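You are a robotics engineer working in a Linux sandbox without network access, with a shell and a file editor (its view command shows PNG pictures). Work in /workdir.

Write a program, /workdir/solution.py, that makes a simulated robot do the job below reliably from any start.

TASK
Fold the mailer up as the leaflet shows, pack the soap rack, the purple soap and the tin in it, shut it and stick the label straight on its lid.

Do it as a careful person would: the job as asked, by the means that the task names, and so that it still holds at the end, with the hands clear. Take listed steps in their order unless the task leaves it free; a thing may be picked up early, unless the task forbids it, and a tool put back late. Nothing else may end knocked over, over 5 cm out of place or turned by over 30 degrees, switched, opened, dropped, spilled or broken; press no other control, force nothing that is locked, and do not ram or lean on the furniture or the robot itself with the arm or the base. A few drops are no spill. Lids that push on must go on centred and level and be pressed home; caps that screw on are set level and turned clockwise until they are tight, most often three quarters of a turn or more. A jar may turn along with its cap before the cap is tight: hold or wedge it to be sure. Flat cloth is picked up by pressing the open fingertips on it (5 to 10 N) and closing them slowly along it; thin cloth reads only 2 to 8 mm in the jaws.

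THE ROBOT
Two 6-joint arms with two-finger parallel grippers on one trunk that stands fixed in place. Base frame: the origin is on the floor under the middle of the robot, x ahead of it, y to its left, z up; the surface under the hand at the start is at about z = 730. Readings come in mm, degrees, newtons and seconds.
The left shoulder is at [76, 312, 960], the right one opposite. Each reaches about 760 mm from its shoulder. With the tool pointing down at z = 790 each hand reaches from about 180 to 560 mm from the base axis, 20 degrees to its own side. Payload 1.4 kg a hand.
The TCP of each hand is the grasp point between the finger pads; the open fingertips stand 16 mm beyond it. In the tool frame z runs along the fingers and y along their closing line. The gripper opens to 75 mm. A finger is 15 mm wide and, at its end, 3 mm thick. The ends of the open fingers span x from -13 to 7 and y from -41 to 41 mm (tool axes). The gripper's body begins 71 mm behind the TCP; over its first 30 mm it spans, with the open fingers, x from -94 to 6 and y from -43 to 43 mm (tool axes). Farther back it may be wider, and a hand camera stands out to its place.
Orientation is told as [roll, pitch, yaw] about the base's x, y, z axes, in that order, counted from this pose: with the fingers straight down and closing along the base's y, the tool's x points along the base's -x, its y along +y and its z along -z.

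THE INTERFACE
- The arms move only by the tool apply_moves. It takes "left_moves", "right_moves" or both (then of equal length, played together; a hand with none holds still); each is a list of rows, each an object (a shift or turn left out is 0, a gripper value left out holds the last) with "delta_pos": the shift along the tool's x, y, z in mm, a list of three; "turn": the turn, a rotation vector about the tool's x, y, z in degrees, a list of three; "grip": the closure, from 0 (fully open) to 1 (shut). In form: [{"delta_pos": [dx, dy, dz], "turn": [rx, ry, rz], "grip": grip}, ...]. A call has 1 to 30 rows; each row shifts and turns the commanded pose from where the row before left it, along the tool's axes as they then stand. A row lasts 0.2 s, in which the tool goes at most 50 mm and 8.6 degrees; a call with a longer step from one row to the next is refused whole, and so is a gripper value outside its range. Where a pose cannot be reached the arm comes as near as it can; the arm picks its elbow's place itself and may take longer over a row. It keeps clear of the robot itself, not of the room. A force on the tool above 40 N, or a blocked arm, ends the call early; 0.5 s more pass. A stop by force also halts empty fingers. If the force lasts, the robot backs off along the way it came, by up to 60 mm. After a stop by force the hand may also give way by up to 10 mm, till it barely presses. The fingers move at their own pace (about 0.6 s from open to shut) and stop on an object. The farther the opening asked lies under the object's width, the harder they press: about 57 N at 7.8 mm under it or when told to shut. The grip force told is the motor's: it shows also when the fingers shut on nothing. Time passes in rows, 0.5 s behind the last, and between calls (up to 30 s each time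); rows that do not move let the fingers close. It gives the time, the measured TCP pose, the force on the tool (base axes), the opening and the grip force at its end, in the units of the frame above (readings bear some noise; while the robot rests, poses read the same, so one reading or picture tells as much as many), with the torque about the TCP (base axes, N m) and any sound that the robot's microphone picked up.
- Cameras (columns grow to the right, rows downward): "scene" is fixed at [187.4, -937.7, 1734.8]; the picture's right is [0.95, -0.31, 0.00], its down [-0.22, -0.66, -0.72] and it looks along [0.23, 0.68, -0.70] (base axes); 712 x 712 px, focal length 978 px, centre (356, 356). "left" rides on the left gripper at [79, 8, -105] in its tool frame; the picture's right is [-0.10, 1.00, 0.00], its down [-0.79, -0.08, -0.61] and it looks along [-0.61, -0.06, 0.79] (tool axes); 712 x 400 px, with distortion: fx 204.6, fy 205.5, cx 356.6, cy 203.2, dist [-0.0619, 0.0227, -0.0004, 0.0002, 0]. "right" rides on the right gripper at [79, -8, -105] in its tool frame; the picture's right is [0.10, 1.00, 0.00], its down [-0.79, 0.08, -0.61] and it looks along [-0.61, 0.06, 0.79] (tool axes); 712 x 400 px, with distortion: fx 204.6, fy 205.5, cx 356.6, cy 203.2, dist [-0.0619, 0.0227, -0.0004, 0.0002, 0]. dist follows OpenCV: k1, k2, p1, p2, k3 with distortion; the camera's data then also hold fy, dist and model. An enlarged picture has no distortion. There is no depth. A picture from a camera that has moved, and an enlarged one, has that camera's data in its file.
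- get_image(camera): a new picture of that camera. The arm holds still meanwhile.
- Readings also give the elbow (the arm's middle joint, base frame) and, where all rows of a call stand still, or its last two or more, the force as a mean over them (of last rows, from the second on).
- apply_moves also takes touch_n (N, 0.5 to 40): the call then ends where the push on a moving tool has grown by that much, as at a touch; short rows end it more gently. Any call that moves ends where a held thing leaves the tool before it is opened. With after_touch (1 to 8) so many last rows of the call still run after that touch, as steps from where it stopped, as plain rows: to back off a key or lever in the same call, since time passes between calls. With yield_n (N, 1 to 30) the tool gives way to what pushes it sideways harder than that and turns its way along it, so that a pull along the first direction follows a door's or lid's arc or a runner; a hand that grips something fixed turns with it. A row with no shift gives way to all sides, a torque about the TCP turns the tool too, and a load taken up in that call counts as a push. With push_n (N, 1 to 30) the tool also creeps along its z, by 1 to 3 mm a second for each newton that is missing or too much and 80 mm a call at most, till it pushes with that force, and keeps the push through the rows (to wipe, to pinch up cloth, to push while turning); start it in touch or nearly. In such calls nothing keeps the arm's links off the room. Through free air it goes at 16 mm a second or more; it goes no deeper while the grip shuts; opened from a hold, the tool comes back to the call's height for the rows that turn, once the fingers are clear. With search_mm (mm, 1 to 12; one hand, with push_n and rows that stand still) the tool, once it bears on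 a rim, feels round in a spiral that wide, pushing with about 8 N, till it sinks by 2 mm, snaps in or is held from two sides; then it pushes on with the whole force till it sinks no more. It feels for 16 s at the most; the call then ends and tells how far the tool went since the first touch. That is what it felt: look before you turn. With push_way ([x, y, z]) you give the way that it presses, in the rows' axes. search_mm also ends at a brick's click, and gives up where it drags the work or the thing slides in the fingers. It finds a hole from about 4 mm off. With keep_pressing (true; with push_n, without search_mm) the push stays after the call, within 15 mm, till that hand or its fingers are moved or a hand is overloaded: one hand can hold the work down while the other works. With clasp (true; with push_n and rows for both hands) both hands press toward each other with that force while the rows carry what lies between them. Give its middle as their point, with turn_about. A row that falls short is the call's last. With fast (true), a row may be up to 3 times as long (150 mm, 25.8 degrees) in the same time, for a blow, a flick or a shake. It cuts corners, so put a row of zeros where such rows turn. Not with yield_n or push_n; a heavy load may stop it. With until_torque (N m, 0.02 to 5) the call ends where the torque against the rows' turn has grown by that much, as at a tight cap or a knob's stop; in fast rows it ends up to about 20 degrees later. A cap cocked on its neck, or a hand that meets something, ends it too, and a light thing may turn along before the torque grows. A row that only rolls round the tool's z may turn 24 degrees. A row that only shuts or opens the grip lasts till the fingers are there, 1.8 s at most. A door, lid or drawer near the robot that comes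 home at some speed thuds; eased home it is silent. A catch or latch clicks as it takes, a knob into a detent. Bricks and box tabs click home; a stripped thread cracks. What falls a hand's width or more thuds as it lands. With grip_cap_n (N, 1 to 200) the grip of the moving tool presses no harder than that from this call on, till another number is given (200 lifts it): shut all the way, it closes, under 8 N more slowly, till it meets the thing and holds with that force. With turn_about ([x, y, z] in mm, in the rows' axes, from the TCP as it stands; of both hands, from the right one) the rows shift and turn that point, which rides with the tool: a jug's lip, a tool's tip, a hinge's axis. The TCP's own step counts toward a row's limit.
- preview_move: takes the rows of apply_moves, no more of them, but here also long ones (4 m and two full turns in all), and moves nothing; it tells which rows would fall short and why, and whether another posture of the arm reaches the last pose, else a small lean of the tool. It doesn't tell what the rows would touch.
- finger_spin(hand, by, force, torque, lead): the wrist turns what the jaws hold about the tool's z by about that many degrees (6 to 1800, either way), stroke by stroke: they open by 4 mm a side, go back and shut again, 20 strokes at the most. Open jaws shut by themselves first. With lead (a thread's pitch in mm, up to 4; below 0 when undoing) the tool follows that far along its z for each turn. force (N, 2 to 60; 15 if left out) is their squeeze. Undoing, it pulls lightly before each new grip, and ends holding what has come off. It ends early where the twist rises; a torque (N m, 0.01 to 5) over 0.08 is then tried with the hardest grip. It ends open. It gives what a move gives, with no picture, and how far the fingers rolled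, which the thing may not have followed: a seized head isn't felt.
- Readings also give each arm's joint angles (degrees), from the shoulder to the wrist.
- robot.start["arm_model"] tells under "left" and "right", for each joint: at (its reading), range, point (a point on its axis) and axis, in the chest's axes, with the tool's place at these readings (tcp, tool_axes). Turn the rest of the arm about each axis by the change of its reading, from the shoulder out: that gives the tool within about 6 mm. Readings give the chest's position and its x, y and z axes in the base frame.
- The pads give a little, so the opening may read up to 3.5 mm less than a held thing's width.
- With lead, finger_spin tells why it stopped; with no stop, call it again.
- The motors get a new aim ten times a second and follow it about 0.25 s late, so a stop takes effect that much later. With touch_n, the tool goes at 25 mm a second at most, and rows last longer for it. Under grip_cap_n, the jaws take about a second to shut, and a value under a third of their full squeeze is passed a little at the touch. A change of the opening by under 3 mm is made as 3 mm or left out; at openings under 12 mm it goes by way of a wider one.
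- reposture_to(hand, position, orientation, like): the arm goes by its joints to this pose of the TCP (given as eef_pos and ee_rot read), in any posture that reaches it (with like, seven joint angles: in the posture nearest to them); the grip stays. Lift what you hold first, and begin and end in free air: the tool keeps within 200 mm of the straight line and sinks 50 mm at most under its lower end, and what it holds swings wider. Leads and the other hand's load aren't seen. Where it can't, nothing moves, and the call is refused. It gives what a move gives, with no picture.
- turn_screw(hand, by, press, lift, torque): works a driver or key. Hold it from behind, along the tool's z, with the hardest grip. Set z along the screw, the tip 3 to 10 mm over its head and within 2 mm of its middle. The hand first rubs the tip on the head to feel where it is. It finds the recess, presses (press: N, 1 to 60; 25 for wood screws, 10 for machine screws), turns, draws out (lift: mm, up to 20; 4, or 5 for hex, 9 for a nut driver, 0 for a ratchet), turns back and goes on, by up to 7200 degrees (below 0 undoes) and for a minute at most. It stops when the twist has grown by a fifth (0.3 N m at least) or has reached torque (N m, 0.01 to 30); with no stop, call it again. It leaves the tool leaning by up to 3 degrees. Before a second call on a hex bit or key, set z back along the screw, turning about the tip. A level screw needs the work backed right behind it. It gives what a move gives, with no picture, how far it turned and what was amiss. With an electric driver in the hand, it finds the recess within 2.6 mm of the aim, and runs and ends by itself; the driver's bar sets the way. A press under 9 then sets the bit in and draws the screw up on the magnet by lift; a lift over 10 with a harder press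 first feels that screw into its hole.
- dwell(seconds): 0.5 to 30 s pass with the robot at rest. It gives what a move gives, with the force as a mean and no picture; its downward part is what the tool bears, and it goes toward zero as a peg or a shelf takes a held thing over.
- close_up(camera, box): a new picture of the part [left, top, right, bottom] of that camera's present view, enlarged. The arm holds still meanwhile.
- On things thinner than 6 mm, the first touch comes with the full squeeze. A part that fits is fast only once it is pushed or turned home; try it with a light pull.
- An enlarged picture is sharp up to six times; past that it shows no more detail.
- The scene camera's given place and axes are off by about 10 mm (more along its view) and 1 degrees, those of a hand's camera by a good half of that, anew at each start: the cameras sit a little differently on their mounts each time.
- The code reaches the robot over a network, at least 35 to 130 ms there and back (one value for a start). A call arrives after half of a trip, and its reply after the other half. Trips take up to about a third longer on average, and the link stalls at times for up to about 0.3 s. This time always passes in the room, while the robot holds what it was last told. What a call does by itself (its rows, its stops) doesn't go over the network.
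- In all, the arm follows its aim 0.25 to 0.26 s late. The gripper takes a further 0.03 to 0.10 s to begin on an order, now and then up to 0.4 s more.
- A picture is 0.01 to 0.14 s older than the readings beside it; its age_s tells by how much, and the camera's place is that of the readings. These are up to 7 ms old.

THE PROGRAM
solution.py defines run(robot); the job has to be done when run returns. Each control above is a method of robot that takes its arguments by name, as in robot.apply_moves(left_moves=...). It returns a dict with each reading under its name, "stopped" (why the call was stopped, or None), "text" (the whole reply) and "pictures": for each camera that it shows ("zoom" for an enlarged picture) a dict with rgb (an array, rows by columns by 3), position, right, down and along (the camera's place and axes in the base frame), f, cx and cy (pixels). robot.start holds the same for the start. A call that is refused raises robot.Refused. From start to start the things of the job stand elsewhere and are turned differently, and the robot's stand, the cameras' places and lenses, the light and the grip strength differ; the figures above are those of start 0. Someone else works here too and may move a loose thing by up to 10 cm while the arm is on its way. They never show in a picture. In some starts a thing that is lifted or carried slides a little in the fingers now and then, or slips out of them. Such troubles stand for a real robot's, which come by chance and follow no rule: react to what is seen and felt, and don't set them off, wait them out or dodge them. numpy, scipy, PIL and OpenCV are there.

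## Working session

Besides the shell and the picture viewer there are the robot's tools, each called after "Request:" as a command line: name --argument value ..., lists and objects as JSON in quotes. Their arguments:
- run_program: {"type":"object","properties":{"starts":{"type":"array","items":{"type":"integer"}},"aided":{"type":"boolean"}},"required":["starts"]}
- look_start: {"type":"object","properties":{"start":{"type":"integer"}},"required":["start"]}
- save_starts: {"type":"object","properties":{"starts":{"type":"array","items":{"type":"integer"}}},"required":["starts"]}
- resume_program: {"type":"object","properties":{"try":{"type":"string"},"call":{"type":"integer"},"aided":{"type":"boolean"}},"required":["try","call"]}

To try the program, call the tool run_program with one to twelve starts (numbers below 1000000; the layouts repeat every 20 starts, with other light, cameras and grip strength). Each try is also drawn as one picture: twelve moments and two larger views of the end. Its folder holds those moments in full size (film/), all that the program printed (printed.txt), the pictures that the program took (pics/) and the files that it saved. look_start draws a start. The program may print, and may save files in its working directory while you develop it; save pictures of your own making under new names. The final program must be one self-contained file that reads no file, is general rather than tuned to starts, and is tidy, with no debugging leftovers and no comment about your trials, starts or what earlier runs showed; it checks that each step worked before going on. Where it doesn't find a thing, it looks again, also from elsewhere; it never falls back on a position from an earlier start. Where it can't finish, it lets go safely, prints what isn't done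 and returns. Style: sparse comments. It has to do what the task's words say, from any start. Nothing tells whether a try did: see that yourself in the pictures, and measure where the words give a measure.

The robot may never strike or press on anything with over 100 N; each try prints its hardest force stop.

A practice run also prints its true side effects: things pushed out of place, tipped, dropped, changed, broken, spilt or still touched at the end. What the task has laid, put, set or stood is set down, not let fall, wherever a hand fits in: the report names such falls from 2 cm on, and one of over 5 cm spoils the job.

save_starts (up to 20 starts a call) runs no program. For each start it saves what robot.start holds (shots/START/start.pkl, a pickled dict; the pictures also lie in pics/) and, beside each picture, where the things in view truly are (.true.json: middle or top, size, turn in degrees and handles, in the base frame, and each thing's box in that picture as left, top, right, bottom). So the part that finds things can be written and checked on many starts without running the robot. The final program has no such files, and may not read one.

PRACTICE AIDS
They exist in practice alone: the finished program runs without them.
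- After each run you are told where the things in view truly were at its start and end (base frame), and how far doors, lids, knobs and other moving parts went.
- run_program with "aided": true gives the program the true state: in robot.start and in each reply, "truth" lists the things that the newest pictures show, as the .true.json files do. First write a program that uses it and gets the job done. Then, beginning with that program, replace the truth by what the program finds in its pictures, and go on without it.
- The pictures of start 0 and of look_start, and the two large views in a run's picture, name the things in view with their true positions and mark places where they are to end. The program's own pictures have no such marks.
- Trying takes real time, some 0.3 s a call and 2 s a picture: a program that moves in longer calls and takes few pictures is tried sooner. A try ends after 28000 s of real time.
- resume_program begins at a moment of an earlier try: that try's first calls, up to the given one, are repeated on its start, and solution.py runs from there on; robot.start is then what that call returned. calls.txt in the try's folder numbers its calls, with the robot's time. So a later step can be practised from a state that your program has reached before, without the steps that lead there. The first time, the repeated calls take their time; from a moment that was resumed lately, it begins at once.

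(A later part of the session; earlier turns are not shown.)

```bash
cd /workdir && sed -n 1,420p src/c_job.py
```

```text
# ---------------------------------------------------------------- hand poses in the mailer's frame

def straddle(s, y, z, jaws, lean, tilt):
    """Open jaws across a side wall, the inner fingertip at (0, y, z)."""
    R = rot(0, -tilt, 0) @ tool(0, lean, -90 * s)
    return tip_at([0, s * y, z] + R[:, 1] * s * jaws / 2, R, jaws)


def astride(x, z, tilt, jaws, force):
    """Jaws open from front to back, the rear fingertip at (x, 0, z)."""
    M = rot(0, -tilt, 0)
    return tip_at([x, 0, z] - M[:, 0] * jaws / 2, M @ tool(90, 32, -90), jaws).pushing(up(-force))


def on_flap(lid, flap, r, tilt, force, jaws=None):
    """The front fingertip on the tuck flap, r from its crease; the rear one just behind the lid."""
    F = frames({'back': 90, 'lid': lid, 'flap': flap})
    contact, way, normal = on(F['flap'], 202.5 + r, 0, -1.4), rot(0, -tilt, 0)[:, 0], F['lid'][0][:, 2]
    ridge = on(F['lid'], 203.5, 0, -1.4) - contact
    jaws = jaws or max(ridge @ way, ridge @ normal / (way @ normal))
    return astride(*(contact + way * jaws)[::2], tilt, jaws, force)


def in_air(t):
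    """The mailer between two hands: the front wall is bent and let back, then the back wall."""
    keys = ('front', 'back', 'lid', 'left wing', 'x', 'y', 'z', 'yaw', 'pitch', 'roll')
    stages = [(8, 0, 0, 4, 432, -62, 880, 34, 26, 13), (35, 30, 15, 6, 402, -85, 840, 24, 20, 3),
              (90, 35, 5, 4, 365, -94, 830, 17, -7, 0), (151, 34, 0, 3, 335, -94, 830, 10, -33, 0),
              (90, 60, 0, 6, 365, -85, 840, 17, 0, 0), (72, 105, -15, 5, 355, -94, 850, 11, 17, -2),
              (62, 157, -43, 7, 355, -95, 850, 7, 37, -2), (88, 86, -38, -9, 369, -95, 840, 21, -2, 0)]
    return {key: np.interp(t, range(len(stages)), values) for key, values in zip(keys, zip(*stages))}


def lying(x, y, yaw, z=TABLE):
    return {'x': x, 'y': y, 'z': z, 'yaw': yaw}


def placed(aim, state):
    R, p = placing(state)
    return Aim(p + R @ aim.p, R @ aim.R, aim.jaws, R @ aim.push)


# ---------------------------------------------------------------- the job

class Item(NamedTuple):
    top: Thing
    width: float
    height: float

    @property
    def feet(self):
        return self.height - self.top.panels['base'].thick


VIEWS = {'left': [(360, -20, 900, 0, 0, 0), (420, 20, 830, -90, 30, 45), (340, 20, 830, -90, 45, -90),
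                  (460, 20, 830, -90, 45, -90), (460, 20, 790, 30, 45, 45), (380, -20, 830, 60, 45, 0),
                  (380, 20, 830, 60, 45, -90), (370, 20, 955, 0, 22, 0)],
         'right': [(360, -120, 900, 0, 0, 0), (340, -160, 880, -90, 30, 45), (460, -160, 830, -90, 45, 90),
                   (460, -20, 880, -60, 30, -45), (460, -120, 830, 30, 15, 45), (460, -70, 880, 90, 30, -45),
                   (340, -160, 830, 90, 45, 45), (370, -160, 955, 0, 22, 0)]}
GOODS = {'soap rack': Item(block(75, 49, 6, (2, -1, -1)), 50, 16),
         'purple soap': Item(block(67, 45, 16, (0, -2, 2)), 46, 17),
         'tin': Item(disc(48, 16, (1.2, 0.8, -2)), 49, 17)}
LABEL = block(75, 60, 0.3, (0, 0, 2.5))
BOARD, FEEDER, LID = TABLE + 12, TABLE + 75.3, TABLE + 71.8
LABEL_PLACE = (0, -21)
LOOSE = {'back': 3, 'lid': 8, 'flap': 6, 'left wing': 6, 'right wing': 6}
FLAT = {'x': 20, 'y': 20, 'z': 1.5, 'yaw': 10}


class Job(Rig):
    def __init__(self, robot):
        super().__init__(robot)
        self.box = lying(400, -50, 0)
        self.edge = self.holder = self.tie = self.grasps = None
        self.stack = 3

    def at(self, aim):
        return placed(aim, self.box)

    def way(self, *vector):
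        return placing(self.box)[0] @ vector

    def travel(self, hand, aim, hold=1):
        if np.linalg.norm(np.c_[aim.p, 50 * aim.R] - np.c_[self.arms[hand].goal.p, 50 * self.arms[hand].goal.R]) > 3:
            self.swing({hand: aim}, hold)

    def rest(self, *hands):
        self.swing({hand: tip_at((300, SIDE[hand] * 330, 950), DOWN) for hand in hands})

    # ---- looking

    def view(self, hand, thing=None, state=None, margin=30):
        """The camera's whole picture, or the part round a thing, enlarged."""
        arm = self.arms[hand]
        if thing is None:
            return View(arm, self.robot.get_image(camera=hand)['pictures'][hand])
        R, p = stacked(thing, state, thing.index)
        camera = self.cameras[hand]
        camera.joints = arm.flexed
        camera.p, camera.R = camera.pose(arm.errors)
        uv = camera.pixels(p + turned(R, thing.rim))
        pad = margin * camera.focal[0] / np.linalg.norm(p - camera.p, axis=1).min()
        low, high = np.maximum(uv.min(0) - pad, 0), np.minimum(uv.max(0) + pad, [712, 400])
        if (high - low < 20).any() or (high - low > [500, 280]).any():
            return self.view(hand)
        return View(arm, self.robot.close_up(camera=hand, box=[*map(int, low), *map(int, high)])['pictures']['zoom'])

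    def track(self):
        """The mailer goes where the hand that holds it has gone."""
        if self.holder:
            pose = self.arms[self.holder].pose
            turn = yaw_of(pose.R @ self.tie.R.T)
            x, y, _ = pose.p + rot(0, 0, turn) @ (placing(self.box)[1] - self.tie.p)
            self.box.update(x=x, y=y, yaw=self.box['yaw'] + turn)
            self.tie = pose

    def hold(self, hand):
        self.holder, self.tie = hand, self.arms[hand].pose

    def perch(self, hand, x, y):
        level = lying(self.box['x'], self.box['y'], np.clip(self.box['yaw'], -20, 20))
        return placed(tip_at((x, SIDE[hand] * y, 225), tool(0, 22, 0)), level)

    def measure(self, view, state, creases):
        spread = {**FLAT, **LOOSE}
        state = refine(view, CARD, search(view, CARD, state, 12, 4, 4), spread, (6, 4))
        for name, span in creases.items():
            state = scan(view, CARD, state, name, span)
        state = refine(view, CARD, state, {**spread, **dict.fromkeys(creases, 6)})
        return {**state, 'z': TABLE}, quality(view, CARD, state)

    def look(self, hand, creases=None):
        """Measures the mailer from above; `creases` tells which angles are in doubt, and by how much."""
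        for x, y in ((-30, 90), (-45, 150), (-10, 40)):
            self.travel(hand, self.perch(hand, x, y), hold=2)
            self.track()
            view = self.view(hand, CARD, self.box)
            state, score = self.measure(view, self.box, creases or {})
            if score < 0.6 and not self.holder:
                view = self.view(hand)
                guess = search(view, CARD, self.box, 144, 45, 8)
                state, score = max((state, score), self.measure(view, guess, creases or {}), key=lambda fit: fit[1])
            if score > 0.45:
                self.box = state
                return view
        raise Unfinished('the mailer cannot be made out')

    def confirm(self, hand, thing, state):
        """Checks from close by that a thing still lies where it was seen."""
        view = self.view(hand)
        here = support(view, thing, refine(view, thing, state, {'x': 4, 'y': 4, 'yaw': 3}, (5, 3, 2)), 2)
        if here[0] < 0.3 * here[1]:
            raise Setback('it has been moved')

    def find(self, hand, thing, guess, span, turn, stands, heights):
        """Seeks a thing from each of the stands in turn; it may lie at any of the heights."""
        spread = {'x': 20, 'y': 20, 'z': 1, 'yaw': 20 if turn else 0.01}
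        for stand in stands:
            self.travel(hand, stand, hold=2)
            wide = self.view(hand)
            rough = search(wide, thing, {**guess, 'z': heights[0]}, span, turn, 6)
            rough = [search(wide, thing, {**rough, 'z': z}, 18, min(turn, 12), 3) for z in heights]
            view = self.view(hand, thing, rough[0])
            state = max((refine(view, thing, state, spread) for state in rough), key=lambda fit: quality(view, thing, fit))
            if quality(view, thing, state) > 0.6:
                return state
        return None

    def calibrate(self):
        """Looks at the flat blank from many sides to learn where the hands truly are."""
        self.cameras = {hand: View(arm, self.robot.start['pictures'][hand]) for hand, arm in self.arms.items()}
        sightings = []
        self.rest(*SIDE)
        for hand, stands in VIEWS.items():
            for stand in stands:
                self.travel(hand, tip_at(stand[:3], tool(*stand[3:])), hold=2)
                view = self.view(hand)
                state = search(view, CARD, self.box, *((40, 8, 8) if sightings else (150, 70, 10)))
                state = refine(view, CARD, state, {'x': 60, 'y': 60, 'z': 40, 'roll': 10, 'pitch': 10, 'yaw': 15},
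                               (20, 14, 8, 5, 3, 2, 1.5))
                if quality(view, CARD, state) > 0.55:
                    sightings.append((view, state))
                    errors, self.box, misfit = calibrate(sightings, lying(state['x'], state['y'], state['yaw']))
                    for name, arm in self.arms.items():
                        arm.errors = errors[name]
            self.rest(hand)
        if min(sum(view.hand == hand for view, _ in sightings) for hand in SIDE) < 4 or misfit > 1.4:
            raise Setback('the views of the blank disagree')
        view = sightings[0][0]
        view.p, view.R = view.pose(errors[view.hand])
        self.edge = table_edge(view, self.box['x'])

    # ---- front and back wall

    def over_edge(self):
        """How far the table's edge lies in front of the mailer's middle."""
        return (placing(self.box)[1] - [self.edge[0], 0, 0]) @ rot(0, 0, self.edge[1])[:, 0]

    def drag(self):
        """Two fingers behind the side walls draw the blank's front wall over the table's edge."""
        def fingers(x, y, z, *states, push=ZERO):
            return {hand: [placed(tip_at((x, s * y, z), tool(0, 30, 0)).pushing(push), state) for state in states]
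                    for hand, s in SIDE.items()}

        self.look('left')
        if 32 < self.over_edge() < 52 and abs(self.box['yaw'] - self.edge[1]) < 6:
            return
        start = np.array([self.box[key] for key in ('x', 'y', 'yaw')])
        end = np.array([self.edge[0] + 40 + 80 * np.tan(np.radians(self.edge[1])), -80, self.edge[1]])
        self.go(fingers(68, 135, 70, self.box), by_joints=True)
        self.confirm('right', CARD, self.box)
        self.go(fingers(68, 135, 16, self.box), **EXACT)
        self.go(fingers(68, 135, 3, self.box, push=up(-3)), step=5, gain=0.8)
        self.go(fingers(55, 127, 3, *(lying(*k) for k in np.linspace(start, end, 7)), push=(-2, 0, -3)),
                step=10, turn=3, gain=0.8)
        self.box.update(lying(*end + [8, 0, 0]))
        self.go(fingers(60, 135, 60, self.box), step=15)
        self.look('right')
        if not 28 < self.over_edge() < 58:
            raise Setback('the blank is not at the edge')

    def pinches(self, hand):
        return 1.2 < self.arms[hand].width < 4.5

    def pinched(self, hand, name):
        if not self.pinches(hand):
            raise Setback(f'the {hand} hand does not hold the {name}')

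    def see_saw(self):
        """Pressing the overhang down lifts the lid, so that its left wing can be pinched."""
        pivot = np.array([-self.over_edge(), 0, 0])
        finger = tip_at((-98, -25, 2.8), tool(90, 10, 180))
        wing = Aim(on(frames({})['left wing'], 160, 104), pinch(frames({'left wing': 26}), 'left wing', 0, 0, -98, -1).R)
        wing = self.at(wing.turned(rot(0, -18, 0), pivot).moved(up(2)))
        beside = wing.moved(wing.R[:, 2] * [-85, -85, 0]).opened(75)
        self.go({'right': [self.at(finger.moved(up(50)))], 'left': [beside.moved(up(50))]}, by_joints=True)
        self.go({'right': [self.at(finger.moved(up(10)))], 'left': [beside]})
        self.move('right', *(self.at(tip_at(pivot + rot(0, -a, 0) @ (finger.tip - pivot), finger.R)) for a in (0, 9, 18)),
                  step=4, **EXACT)
        self.move('left', wing.opened(75), step=10, **EXACT)
        self.move('left', wing, hold=4, gain=0.8)
        self.pinched('left', 'wing')
        self.move('right', self.at(finger.moved(up(60))), self.at(finger.moved([40, -130, 150])))

    def hand_over(self):
        """Lifts the blank by the wing and gives its front wall to the right hand."""
        wing, front = ('left wing', 160, 107, -96, -1), ('front', -100, -45, 32, 1)
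        left = self.arms['left']
        self.travel('right', tip_at((380, -230, 1020), tool(30, 15, 30)))
        self.move('left', left.goal.turned(rot(0, 12, 0), left.goal.p).moved([30, 0, 40]),
                  pinch(frames(in_air(0)), *wing), step=12, turn=4, hold=2)
        self.pinched('left', 'wing')
        view, state = self.view('right'), {**in_air(0), 'front': 0, 'z': in_air(0)['z'] - 6}
        spread = {'x': 20, 'y': 20, 'z': 10, 'roll': 5, 'pitch': 5, 'yaw': 8, 'back': 2, 'lid': 2, 'left wing': 3}
        state = refine(view, CARD, search(view, CARD, state, 30, 12, 6), spread, (12, 8, 5, 3, 2, 1.5))
        if quality(view, CARD, state) < 0.4:
            raise Setback('the blank does not hang as it should')
        F = frames(state)
        R, p = F['left wing']
        (x, y, _), along = (left.pose.p - p) @ R, left.pose.R[:, 2] @ R
        self.grasps = {'left': ('left wing', x, y, np.degrees(np.arctan2(along[1], along[0])), -1), 'right': front}
        aim = pinch(frames({**state, 'front': 4}), *front).opened(75)
        self.travel('right', aim.back(70).moved([0, -60, 0]))
        self.move('right', aim.back(70))
        self.move('right', aim, step=10, gain=0.8)
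        self.move('right', aim.opened(0), hold=4, gain=0)
        self.pinched('right', 'front wall')

    def bend_walls(self):
        """Card springs back, so each wall is bent as far as it goes and kept there."""
        for a, b, seconds in ((0, 1, 0), (1, 3, 5), (3, 6, 5), (6, 7, 0)):
            stages = [frames(in_air(t)) for t in np.linspace(a, b, (b - a) * 6 + 1)]
            self.go({hand: [pinch(F, *grasp) for F in stages[a > 0:]] for hand, grasp in self.grasps.items()},
                    step=15, turn=7, hold=0, chunk=3, settle=3, gain=0.8)
            for hand in SIDE:
                self.pinched(hand, 'mailer')
            if seconds:
                self.wait(seconds)
        wing = self.arms['left'].goal.opened(75)
        self.move('left', wing, hold=3, gain=0.8)
        self.move('left', wing.back(70), wing.back(110).moved([-20, 0, 30]).opened(0))
        self.box = {**lying(400, -80, 0), 'front': 88, 'back': 72, 'lid': -27}
        self.set_down('right', pinch(frames(self.box), *self.grasps['right']))
        self.look('left', {'back': 15, 'lid': 15})
        if self.box['back'] < 55:
            raise Unfinished('the back wall does not stay up')

    def set_down(self, hand, aim):
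        self.move(hand, aim.moved(up(20)), step=12, turn=4, **EXACT)
        self.move(hand, aim, aim.pushing(up(-9)), step=5, gain=0.8)
        self.pinched(hand, 'front wall')
        self.holder, self.tie = hand, aim

    def carry(self, x, y, yaw):
        self.track()
        pose, origin = self.arms[self.holder].pose, placing(self.box)[1]
        aim = pose.turned(rot(0, 0, yaw - self.box['yaw']), origin).moved([x, y, TABLE] - origin)
        self.move(self.holder, pose.moved(up(20)), step=12, turn=4, hold=0)
        self.box.update(x=x, y=y, yaw=yaw)
        self.set_down(self.holder, aim)
        self.look(OTHER[self.holder])

    def take_front(self, hand):
        """Pinches the front wall; the other hand lets it go."""
        s, other = SIDE[hand], self.holder
        aim = pinch(frames(self.box), 'front', -103, s * 42, -s * 45, s)
        self.travel(hand, aim.moved(self.way(0, s * 40, 70)).opened(22))
        self.move(hand, aim.moved(self.way(0, s * 10, 35)).opened(22), aim.opened(22), step=12, **EXACT)
        self.move(hand, aim, hold=4, gain=0.8)
        self.pinched(hand, 'front wall')
        self.track()
        self.hold(hand)
        if other:
            away = self.arms[other].goal.moved(ZERO).opened(26)
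            self.move(other, away, hold=3)
            self.move(other, away.back(60), away.back(60).moved([0, -s * 60, 50]).opened(0))
        self.move(hand, aim.pushing(up(-9)), gain=0)

    # ---- ears, side walls, flap and wings

    def sweep(self, hand, name, shape, finger, start, end, seconds):
        """Pushes an ear or wing round its crease, along its normal and just hard enough to keep it moving."""
        angle, force = start, 1
        for _ in range(30):
            aim = min(angle + 18, end)
            normal = frames(shape((angle + aim) / 2))[name][0][:, 2]
            self.move(hand, self.at(finger(aim).pushing(normal * force)), step=20, turn=8, hold=0, gain=0)
            self.track()
            pose, (R, p) = self.arms[hand].pose, placing(self.box)
            gained = bent_by(frames(shape(angle)), name, (pose.tip + FINGERS @ pose.R.T - p) @ R)
            if gained is None:
                break
            angle += gained
            if angle > end - 5:
                break
            force = np.clip(force + 0.075 * np.clip(aim - angle - 4, -16, 16), 0, 9)
        self.wait(seconds)
        back = [self.at(finger(a)) for a in (125, 100, 75) if a < angle] or [self.arms[hand].goal]
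        self.move(hand, *back, back[-1].moved(self.way(0, SIDE[hand] * 55, 50)), step=10)
        return angle

    def ear(self, hand, wall):
        s, end, name = SIDE[hand], 1 if wall == 'back' else -1, f'{hand} {wall} ear'
        loose = wall == 'back' and self.box['back'] < 84

        def shape(angle):
            return {wall: np.interp(angle, (90, 150), (82, 72)) if loose else 89, name: angle}

        def finger(angle):
            R = tool(72 * s, 32, s * (end * np.interp(angle, (0, 150), (-5, 22 if end > 0 else 10)) - 90))
            return behind(frames(shape(angle)), name, 63.5 if end > 0 else -79.5, s * 108, R, False)

        self.travel(hand, self.at(finger(-30).moved([0, s * 60, 70])))
        self.move(hand, self.at(finger(-30)), **EXACT)
        reached = self.sweep(hand, name, shape, finger, -10, 152, 2)
        self.box[name] = max(reached * 2 / 3 - 15, 0)
        self.look(hand, {name: 45, 'back': 15} if loose else {name: 45})
        if reached < 130:
            raise Setback(f'the {name} is not folded in')

    def side_wall(self, hand):
        """Scoops up the side, rolls it over the ears and presses its tab into the slot."""
        s, holder = SIDE[hand], OTHER[hand]

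        def jaws(*rows):
            return [self.at(straddle(s, *row)) for row in rows]

        flat = self.arms[holder].goal.moved(ZERO)
        roll, reach = (12, 228) if s > 0 else (-16, -85)
        raised = flat.turned(rot(*self.way(roll, 0, 0)), placing(self.box)[1] + self.way(0, -reach, 0))
        self.travel(hand, *jaws((260, 130, 0, 55, 0)))
        self.go({holder: [raised], hand: jaws((260, 60, 0, 55, 0))}, step=10)
        self.move(hand, *jaws((200, 48, 0, 58, 0)), step=10)
        self.go({holder: [flat, flat.pushing(up(-10))], hand: jaws((190, 58, 0, 58, 0))}, step=8)
        self.track()
        self.move(hand, *jaws((165, 80, 0, 58, 0), (125, 105, 0, 58, 5), (85, 112, 10, 55, 10), (60, 105, 40, 48, 15),
                              (45, 78, 49, 35, 22), (46, 60, 44, 25, 25)),
                  step=8, turn=4, hold=0, chunk=3, settle=1, gain=0.8)
        clicks = self.clicks
        self.move(hand, *jaws((44, 48, 44, 12, 24), (42, 34, 45, 6, 22), (42, 23, 45, 2, 22)), step=6, turn=4, gain=0.8)
        self.move(hand, *jaws((53, 22, 33, 0, 22), (63, 22, 23, 0, 22), (72, 22, 13, 0, 22)), step=5, hold=2, gain=0.8)
        shut = jaws((75, 22, 9.5, 0, 22))[0].opened(0)
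        self.move(hand, shut, hold=5, gain=0.8, grip_cap_n=6)
        self.move(hand, shut.pushing(up(-16)), hold=2, gain=0.8)
        self.move(hand, shut)
        self.move(hand, *jaws((70, 22, 20, 0, 22)), hold=2, grip_cap_n=200)
        self.move(hand, *jaws((70, 95, 20, 0, 22)))
        if self.clicks == clicks:
            raise Unfinished(f'the tab of the {hand} wall has not clicked home')
        self.box.update({f'{hand} {name}': 90 for name in ('front ear', 'back ear', 'outer', 'top', 'inner')})

    def seat(self, hand):
        """Presses the top of a side wall level."""
        self.track()
        top = self.at(tip_at((0, SIDE[hand] * 60, 68.5), tool(SIDE[hand] * 70, 36, -90 * SIDE[hand])))
        self.move(hand, top.moved(up(35)))
        self.move(hand, top.moved(up(10)), **EXACT)
        self.move(hand, top, top.pushing(up(-10)), step=5, hold=2, gain=0)
        self.move(hand, top, top.moved(up(30)), step=10)
        self.look(hand, {'back': 15})

    def lock_back(self):
        """Draws the back wall upright by the wing, till its ear catches under the side wall's top."""
        def wing(back):
            return pinch(frames({**self.box, 'back': back}), 'left wing', 160, 107, -113, -1)

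        front, ahead = self.arms['right'].goal, self.way(1, 0, 0)
        start = wing(self.box['back']).opened(50)
        self.travel('left', start.back(75).moved(up(25)))
        self.move('left', start.back(45), start, step=15, gain=0.8)
        self.move('left', start.opened(0), hold=4, gain=0.8)
        self.pinched('left', 'wing')
        self.move('left', *map(wing, np.linspace(self.box['back'], 90, 4)), step=8, gain=0.8)
        for force in (1.5, 3):
            self.go({'left': [wing(92).pushing(-force * ahead)], 'right': [front.pushing(force * ahead + up(-9))]},
                    hold=3, gain=0)
        self.go({'left': [wing(88)], 'right': [front.pushing(up(-9))]}, gain=0)
        self.move('left', wing(88).opened(50), hold=3, gain=0)
```

```bash
cd /workdir && sed -n '421,$p' src/c_job.py; cat src/z_hook.py
```

```text
        self.move('left', wing(88).opened(50).back(55), wing(88).back(60).moved(up(40)))
        self.box['back'] = 84
        self.look('left', {'back': 15, 'lid': 12})
        if self.box['back'] < 85:
            raise Setback('the back wall does not lock')

    def flap(self):
        def grasp(**angles):
            return pinch(frames({**self.box, **angles}), 'flap', 246, -40, 135, 1)

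        lid, start = self.box['lid'], self.box['flap']
        self.travel('right', grasp().back(55).opened(75))
        self.move('right', grasp().opened(75), step=15, gain=0.8)
        self.move('right', grasp(), hold=4, gain=0.8)
        self.pinched('right', 'tuck flap')
        self.move('right', *(grasp(lid=np.interp(u, (0.2, 1), (lid, -70)), flap=start + (146 - start) * u)
                             for u in np.linspace(0, 1, 13)[1:]), step=15, turn=7, hold=0, chunk=4, **EXACT)
        self.wait(3)
        eased = grasp(lid=-45, flap=85)
        self.move('right', grasp(lid=-62, flap=118), eased, step=15, turn=7)
        self.move('right', eased.opened(37), hold=3)
        self.move('right', eased.back(70).opened(37))
        self.box.update(lid=-37, flap=83)
        self.look('right', {'lid': 15, 'flap': 30})
        if self.box['flap'] < 70:
            raise Setback('the tuck flap springs back too far')

    def wing(self, hand):
        """Bends a wing till it rests square to the lid; otherwise it would land on the side wall."""
        s, name, end = SIDE[hand], hand + ' wing', 159

        def shape(angle):
            lid = self.box['lid']
            return {'back': 90, name: angle,
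                    'lid': np.interp(angle, (-10, 20, 70, 100, 150), (lid, *0.6 * lid - np.array([0, 0, 5, 18])))}

        def finger(angle):
            yaw, lean, toward, y = (np.interp(angle, (0, 30, 60, 85, 120, 150), values) for values in (
                (30, 30, 30, 30, 35, 40), (58, 52, 44, 42, 44, 48), (100, 72, 45, 35, 40, 45),
                (108, 108, 108, 112, 114, 114)))
            return behind(frames(shape(angle)), name, 162, s * y, tool(s * yaw, lean, -s * toward), True)

        for _ in range(4):
            start = min(self.box[name] - 25, 50)
            self.travel(hand, self.at(finger(start).moved([-30, s * 100, 60])))
            self.move(hand, self.at(finger(start).moved([0, s * 60, 25])), self.at(finger(start)), **EXACT)
            reached = self.sweep(hand, name, shape, finger, start + 15, end, 5)
            self.box[name] = max(self.box[name], reached * 2 / 3 - 15)
            self.look(hand, {'lid': 12, name: 36})
            if self.box[name] > 86.5:
                return
            end += 4 * (reached > end - 10)
        raise Unfinished(f'the {name} springs back too far')

    def release(self):
        hand, grasp = self.holder, self.arms[self.holder].goal.moved(ZERO)
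        self.move(hand, grasp)
        self.track()
        self.holder = None
        self.move(hand, grasp.opened(22), hold=3)
        self.move(hand, grasp.moved(up(45)).opened(22), grasp.moved([-20, SIDE[hand] * 60, 90]).opened(22), step=15)
        self.rest(hand)

    # ---- packing, shutting and labelling

    def pack(self, name):
        thing, wide, height = good = GOODS[name]
        grip, arm = tool(0, 27, 0), self.arms['left']
        stands = [tip_at((430, 255, 910), tool(0, 10, 0), 75), tip_at((480, 220, 930), tool(0, 20, 30), 75)]
        item = self.find('left', thing, lying(450, 250, 0), 204, 0 if name == 'tin' else 90, stands,
                         (BOARD + good.feet, TABLE + good.feet))
        if item is None:
            raise Unfinished(f'the {name} cannot be found')
        item['yaw'] = (item['yaw'] + 150) % 180 - 150
        aim = placed(tip_at((5, 0, 3 - good.feet), grip, wide + 20), item)
        self.travel('left', aim.moved(up(70)))
        self.move('left', aim.moved(up(22)), **EXACT)
        self.confirm('left', thing, item)
        self.move('left', aim, step=8, gain=0.8)
        self.move('left', aim.opened(0), hold=6, gain=0, grip_cap_n=15)
        self.holds(name, wide)

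        def over(x, y, z, jaws=0):
            return self.at(tip_at((x + 5, y, z + 3), grip, jaws))

        self.move('left', aim.moved(up(60)).opened(0), step=15)
        self.travel('left', over(-30, 150, 110))
        self.move('left', over(-30, 0, 100), over(0, 0, 90))
        self.holds(name, wide)
        self.confirm('left', CARD, self.box)
        self.move('left', over(0, 0, 78), **EXACT)
        self.move('left', over(0, 0, 55), over(4, 0, self.stack + 6), step=8, chunk=4, **EXACT)
        self.move('left', over(4, 0, self.stack - 1), step=3, hold=2, gain=0)
        self.move('left', over(4, 0, self.stack, wide + 7), hold=3, gain=0, grip_cap_n=200)
        self.move('left', *(over(x, 0, z, wide + 7) for x, z in ((3, self.stack + 20), (-15, 90), (-35, 110))), step=12)
        self.stack += height
        self.look('left')

    def holds(self, name, wide):
        if abs(self.arms['left'].width - wide + 1) > 4:
            raise Setback(f'the {name} is not in the fingers')

    def shut(self):
        """One finger bends the flap in while the other draws the lid forward, till the flap is behind the front wall."""
        lid, flap = self.box['lid'], self.box['flap']
        self.move('left', self.at(tip_at((-45, 130, 200), tool(50, 27, -50), 72)),
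                  self.at(on_flap(lid, flap - 20, 48, 20, 0, 72).moved([0, 110, 0])))
        self.move('left', self.at(on_flap(lid, flap - 15, 48, 20, 0, 72)), **EXACT)
        for angle, *row in ((lid, 92, 48, 20, 1.5, 72), (-24, 104, 48, 8, 2.5, 72), (-17, 120, 46, 0, 4, 72),
                            (-17, 120, 46, 0, 4), (0, 116, 46, 0, 4), (15, 116, 45, 0, 4), (30, 118, 44, 5, 4),
                            (42, 124, 42, 12, 4), (50, 127, 41, 18, 4), (58, 127, 40, 22, 4)):
            self.move('left', self.at(on_flap(max(angle, min(lid, 30)), *row)), step=8, hold=1 if angle < 30 else 8, gain=0.4)
        for row in ((8, 87, 18, 41, 6), (6, 82, 13, 41, 6), (3, 81, 8, 52, 6), (0, 80, 6, 66, 6), (-2, 75, 6, 66, 8),
                    (-4, 70, 6, 66, 10)):
            self.move('left', self.at(astride(*row)), step=5, hold=2, gain=0.4)
        self.wait(3)
        self.move('left', self.at(astride(-4, 71, 6, 66, 0)), self.at(astride(-4, 150, 6, 66, 0)), step=8)
        self.box.update(lid=48, flap=100)
        view = self.look('left', {'lid': 24, 'flap': 24})
        self.box['lid'] = lid_ajar(view, self.box) or self.box['lid']
        if on(frames({key: self.box[key] for key in ('back', 'lid', 'flap')})['flap'], 265, 0)[0] < -56 and self.box['lid'] < 60:
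            raise Setback('the flap has not gone in')

    def press_lid(self):
        def finger(lid, force=0):
            point = on(frames({'back': 90, 'lid': lid})['lid'], 186, 0, -1.4)
            return self.at(tip_at(point, tool(90, 10, -90)).pushing(up(-force)))

        start = self.box['lid']
        self.travel('left', finger(start).moved(up(70)))
        self.move('left', finger(start).moved(up(22)), **EXACT)
        for lid, force in zip(np.linspace(start, 91, 5), (0, 2, 4, 6, 10)):
            self.move('left', finger(lid, force), step=6, hold=2, gain=0.3)
        self.wait(3)
        self.move('left', finger(91), finger(91).moved(up(75)), step=8)
        self.box.update(lid=90, flap=90)
        ajar = lid_ajar(self.look('left'), self.box)
        self.box['lid'] = ajar or 90
        if ajar:
            raise Setback('the lid does not stay shut')

    def take_label(self):
        """Pinches the end that overhangs the feeder and peels the label off."""
        stands = [tip_at((430, -385, 950), tool(0, 10, 0), 75), tip_at((470, -330, 980), tool(0, 15, -30), 75)]
        self.rest('left')
        label = self.find('right', LABEL, lying(450, -390, 0), 132, 40, stands, [FEEDER])
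        if label is None:
            raise Unfinished('the label cannot be found')

        def fingers(x, z, jaws=0):
            return placed(label_grip(x, 0, z, jaws), label)

        self.travel('right', fingers(-55, 40, 32))
        self.move('right', fingers(-52, 0, 32), **EXACT)
        self.move('right', fingers(-28, 0, 32), step=6, **EXACT)
        self.move('right', fingers(-28, 0), hold=4, gain=0)
        self.move('right', *(fingers(x, z) for x, z in ((-26, 8), (-23, 18), (-18, 30), (-12, 45), (-12, 70))), step=5)

    def label_in_hand(self):
        """The label's pose, and the mailer's from the same picture."""
        x, y, z = self.arms['right'].pose.tip + self.way(19, 0, -21)
        guess = {**lying(x, y, self.box['yaw'], z), 'pitch': 41}
        for stand in (tip_at((70, 45, 245), tool(-85, 28, -60), 75), tip_at((40, 70, 260), tool(-60, 25, -30), 75)):
            self.travel('left', self.at(stand), hold=2)
            view = self.view('left', CARD, self.box, 60)
            label = refine(view, LABEL, search(view, LABEL, guess, 18, 12, 3),
                           {'x': 10, 'y': 10, 'z': 3, 'yaw': 10, 'pitch': 5, 'roll': 3})
            if quality(view, LABEL, label) > 0.55:
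                self.box = refine(view, CARD, self.box, {'x': 6, 'y': 6, 'yaw': 2})
                return label
        raise Setback('the label is not in the fingers')

    def stick_label(self):
        """Sets the label's far edge on the lid, lowers the rest and presses it on."""
        x, y = LABEL_PLACE
        aim = self.at(label_grip(x - 12, y, 135))
        self.travel('right', aim)
        self.move('right', aim, **EXACT)
        label, hand = self.label_in_hand(), self.arms['right'].pose
        edge = on(placing(label), 37.5, 0)
        goal = placing(self.box)[1] + self.way(x + 36, y, LID - TABLE)
        aim = hand.turned(rot(0, 0, self.box['yaw'] - label['yaw']), edge).moved(goal - edge)
        arm = aim.tip - goal
        self.move('right', aim.moved(up(10)), **EXACT)
        for angle in (0, 9, 18, 27, label['pitch'] - 12):
            lowered = aim.moved(rot(*self.way(0, -angle, 0)) @ arm - arm - up(2))
            self.move('right', lowered, step=5, gain=0.8, settle=1)
        self.press_label(x + 22, y, True)
        self.move('right', lowered.opened(11), hold=3)
        self.move('right', *(lowered.moved(self.way(-dx, 0, dz)).opened(11) for dx, dz in ((6, -2), (26, -4), (41, 8))),
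                  step=4)
        self.move('right', lowered.moved(self.way(-45, -100, 60)))
        self.rest('right')
        for dx, dy in ((0, 0), (-26, 0), (-26, 18), (-26, -18), (26, -18), (26, 18)):
            self.press_label(x + dx, y + dy)
        self.look('left')

    def press_label(self, x, y, stay=False):
        finger = self.at(tip_at((x, y, LID - TABLE), tool(-60, 30, -110)))
        if stay:
            self.travel('left', finger.moved(self.way(10, 100, 60)))
        else:
            self.move('left', self.arms['left'].goal.moved(up(14)), step=8)
        self.move('left', finger.moved(up(14)), **EXACT)
        self.move('left', finger, finger.pushing(up(-6)), step=5, hold=2, gain=0)

    def plan(self):
        """Each step's name, the step, and how many steps to go back after a setback in it."""
        def step(name, action, *arguments, back=0):
            return name, partial(action, *arguments), back

        return [
            step('finding the blank', self.calibrate),
            step('drawing the blank to the edge', self.drag),
            step('picking the blank up', self.see_saw, back=1),
            step('taking it in both hands', self.hand_over, back=2),
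            step('the front and back wall', self.bend_walls, back=3),
            step('the left front ear', self.ear, 'left', 'front'),
            step('the left back ear', self.ear, 'left', 'back'),
            step('the left wall', self.side_wall, 'left'),
            step('levelling the left wall', self.seat, 'left'),
            step('turning the lid to the left hand', self.carry, 385, -80, 14),
            step('locking the back wall', self.lock_back),
            step('changing hands', self.take_front, 'left'),
            step('moving the mailer left', self.carry, 400, 40, 0),
            step('the right front ear', self.ear, 'right', 'front'),
            step('the right back ear', self.ear, 'right', 'back'),
            step('the right wall', self.side_wall, 'right'),
            step('levelling the right wall', self.seat, 'right'),
            step('turning the mailer', self.carry, 390, 40, -21),
            step('the tuck flap', self.flap),
            step('the right wing', self.wing, 'right'),
            step('changing hands again', self.take_front, 'right'),
            step('turning the mailer back', self.carry, 385, 10, 10),
            step('the left wing', self.wing, 'left'),
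            step('setting the mailer ready', self.carry, 392, 40, -15),
            step('letting the mailer go', self.release),
            *(step(f'packing the {name}', self.pack, name) for name in GOODS),
            step('tucking the flap in', self.shut),
            step('pressing the lid home', self.press_lid),
            step('taking the label', self.take_label),
            step('sticking the label on', self.stick_label, back=1),
            step('clearing the hands', self.rest, *SIDE)]

    def withdraw(self, hand):
        """Opens the fingers a little and draws them out the way they point."""
        arm = self.arms[hand]
        arm.relax()
        aim = arm.goal.opened(min(arm.width + 16, 75))
        with suppress(Setback):
            self.move(hand, aim, hold=3, grip_cap_n=200)
        with suppress(Setback):
            self.move(hand, aim.back(45), step=12)
        with suppress(Setback):
            self.move(hand, arm.goal.moved(up(max(900 - arm.goal.p[2], 0))))
        self.rest(hand)

    def recover(self):
        """Clears the free hands; takes hold of the mailer again if it has been lost."""
        holder = self.holder
        if holder and not self.pinches(holder):
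            self.holder = None
        for hand in SIDE:
            if hand != self.holder:
                self.withdraw(hand)
        if holder:
            self.look(OTHER[holder], {'back': 15, 'lid': 15})
        if holder and not self.holder:
            self.take_front(holder)

    def work(self, index=0):
        plan, setbacks, shaken = self.plan(), Counter(), False
        while index < len(plan):
            name, step, back = plan[index]
            try:
                if shaken:
                    self.recover()
                step()
                index, shaken = index + 1, False
            except (Setback, Unfinished, self.robot.Refused) as why:
                setbacks[name] += 1
                if isinstance(why, Unfinished) or setbacks[name] > 3:
                    print(f'Stopped because {why}. Not done:', ', '.join(entry[0] for entry in plan[index:]))
                    break
                index, shaken = index - back, True
        else:
            return
        for hand in SIDE:
            with suppress(Setback, self.robot.Refused):
                self.withdraw(hand)


def label_grip(x, y, z, jaws=0):
    return tip_at((x, y, z), rot(0, 38, 0) @ rot(0, 0, -8) @ tool(90, 90, 0), jaws)


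def run(robot):
    Job(robot).work()


# ================================================================ dev hook
import pickle, base64, copy, time, sys
np.set_printoptions(suppress=True, linewidth=200, precision=1)
TN = {'front wall': 'front', 'back wall': 'back', 'lid': 'lid', 'tuck flap': 'flap'}
TN.update({f'{a} {b}': f'{a} {c}' for a in SIDE for b, c in (('front ear', 'front ear'), ('back ear', 'back ear'), ('outer wall', 'outer'), ('wall top', 'top'), ('inner wall', 'inner'), ('lid wing', 'wing'))})
ab = lambda n: {'lid': 'L', 'flap': 'TF', 'front': 'FW', 'back': 'BW'}.get(n) or ''.join(w[0] for w in n.split()).upper()
TRACE = ()
def upd(a, rep): a.update(rep); return a
def rel(x, t):
    if 'x' not in t: return x['centre']
    return '%s y%.0f t%.0f' % (((np.array(x['centre']) - [t['x'], t['y'], TABLE]) @ rot(0, 0, t['yaw'])).round(), (x['yaw'] - t['yaw'] + 45) % 90 - 45, x['tilt'])
class Spy:
    i = -1
    def __init__(s, r, n): s.Refused = r.Refused; s.r, s.start, s.n, s.T, s.clock, s.maxf = r, r.start, n, {}, r.start['clock'], 0; s.see(r.start)
    def see(s, rep):
        s.T.update({x['name']: {**x, 'n': s.n} for x in rep.get('truth', [])}); s.clock = rep.get('clock', s.clock)
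    def __getattr__(s, k):
        def f(**a):
            a_keys = list(a); s.n += 1; rep = getattr(s.r, k)(**a); s.see(rep)
            if rep.get('stopped'): print('  [%d] STOP' % s.n, rep['stopped'][:70])
            for l in rep['text'].split('\n'):
                if 'heard' in l: print('  [%d]' % s.n, l[:60])
                if 'out of reach' in l: print('  [%d]' % s.n, l[:25], l[-110:])
            if k == 'reposture_to': print('  [%d] anchor' % s.n, a['hand'])
            if s.i in TRACE and k == 'apply_moves':
                t = s.true(); print('   .%d' % s.n, sys._getframe(4).f_lineno if sys._getframe(3).f_code.co_name in ('move', 'swing') else sys._getframe(3).f_lineno, '%.0f,%.0f,%.0f t%.0f' % (t['x'], t['y'], t['yaw'], t['tilt']) if 'x' in t else '',
                    *['%s%.0f' % (ab(k), v) for k, v in t.items() if k in MAILER and abs(v) > 4 and abs(v - 90) > 6 or k == "lid"], *['%s%s w%.1f' % (h[0], (a.__class__.pose.fget(upd(a, rep)).p - a.goal.p).round(), rep[h + '_width']) for h, a in s.J.arms.items() if h + '_moves' in a_keys],
                    *['%s%s' % (n[:3], rel(x, t)) for n, x in s.T.items() if x['n'] == s.n and (n == 'label' and s.i >= 30 or 25 <= s.i <= 27 and n == list(GOODS)[s.i - 25])])
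            return rep
        return f
    def true(s):
        d = {TN[k[7:]]: x['now'] for k, x in s.T.items() if k[7:] in TN and 'now' in x and x['n'] == s.n}
        m = s.T.get('mailer')
        if m and m['n'] == s.n: d.update(x=m['centre'][0], y=m['centre'][1], yaw=(m['yaw'] + 90 + 90) % 180 - 90, tilt=m['tilt'])
        return d
LOG = []
def light(v):
    v = copy.copy(v); v.log = None; return v.__dict__
class Dev(Job):
    def view(s, hand, thing=None, state=None, *k):
        v = super().view(hand, thing, state, *k); v.n = s.robot.n; v.true = s.robot.true(); v.T = {k: x for k, x in s.robot.T.items() if 'mailer' not in k}
        if not LOG or LOG[-1]['n'] != v.n: LOG.append({'n': v.n, 'view': light(v), 'step': s.step, 'by': sys._getframe(1).f_code.co_name, 'box': dict(s.box), 'state': state})
        return v
    def measure(s, view, state, creases):
        out = super().measure(view, state, creases); LOG[-1].update(prior=dict(state), creases=creases, out=out); t = view.true; b = out[0]
        print('  [%d] q%.2f' % (view.n, out[1]), *(['d%+.0f,%+.0f,%+.1f' % tuple(b[k] - t[k] for k in ('x', 'y', 'yaw'))] if 'x' in t else []),
              *['%s%.0f/%s' % (ab(k), b.get(k, 0), '%.0f' % t[k] if k in t else '?') for k in {**LOOSE, **creases} if k in creases or abs(b.get(k, 0) - t.get(k, b.get(k, 0))) > 3])
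        return out
    def find(s, hand, thing, *a):
        st = super().find(hand, thing, *a); t = s.robot.T.get('label' if thing is LABEL else [k for k in GOODS if GOODS[k][0] is thing][0])
        print('  found', st and np.array([st[k] for k in ('x', 'y', 'z', 'yaw')]), t and (t['centre'], t['yaw'] + 90)); return st
    def label_in_hand(s):
        l = super().label_in_hand(); print('  in hand', rel({'centre': [l[k] for k in 'xyz'], 'yaw': l['yaw'], 'tilt': l['pitch']}, s.box), 'true', 'label' in s.robot.T and rel(s.robot.T['label'], s.robot.true())); return l
    def sweep(s, *a):
        r = super().sweep(*a); print('  swept', a[1], round(r), s.robot.true().get(a[1])); return r
def snapshot(J):
    d = {k: v for k, v in J.__dict__.items() if k not in ('robot', 'arms', 'cameras', 'plan')}
    plain = lambda v: ('Aim', tuple(v)) if isinstance(v, Aim) else v
    return {'job': {k: plain(v) for k, v in d.items()}, 'arms': {h: {k: plain(v) for k, v in a.__dict__.items()} for h, a in J.arms.items()},
            'cams': {h: light(v) for h, v in getattr(J, 'cameras', {}).items()}, 'n': J.robot.n}
def restore(J, d):
    full = lambda v: Aim(*v[1]) if isinstance(v, tuple) and len(v) == 2 and isinstance(v[0], str) and v[0] == 'Aim' else v
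    J.__dict__.update({k: full(v) for k, v in d['job'].items()}); J.cameras = {}
    for h, a in d['arms'].items(): J.arms[h].__dict__.update({k: full(v) for k, v in a.items()})
    for h, v in d['cams'].items(): J.cameras[h] = View.__new__(View); J.cameras[h].__dict__.update(v)
    J.robot.n = d['n']
def run(robot):
    J = Dev(Spy(robot, 0)); first = 0; SNAP = {}
    if RESUME: first, d = pickle.loads(base64.b64decode(RESUME)); restore(J, d)
    plan = J.plan()
    def wrap(i, name, f):
        def g():
            J.step = name; J.robot.i = i; J.robot.J = J; SNAP[i] = SNAP.get(i) or copy.deepcopy(snapshot(J))
            if i >= LAST: raise SystemExit('last')
            try: f()
            except (Setback, Unfinished) as e: print('  !!', type(e).__name__, e); raise
            finally:
                t = J.robot.true()
                print('%d [%d] %.0fs %s:' % (i, J.robot.n, J.robot.clock, name[-22:]), '%.0f,%.0f,%.0f t%.0f' % (t['x'], t['y'], t['yaw'], t['tilt']) if 'x' in t else '', *['%s%.0f' % (ab(k), v) for k, v in t.items() if k in MAILER and abs(v) > 4 and abs(v - 90) > 3])
                pickle.dump((LOG, SNAP), open('log.pkl', 'wb'))
        return g
    J.plan = lambda: [(p[0], wrap(i, *p[:2]), *p[2:]) for i, p in enumerate(plan)]
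    try:
        if RETRY: J.work(first)
        else:
            for p in J.plan()[first:]: p[1]()
    except (SystemExit, Setback, Unfinished) as e: print('END', e)
    pickle.dump((LOG, SNAP), open('log.pkl', 'wb'))
```

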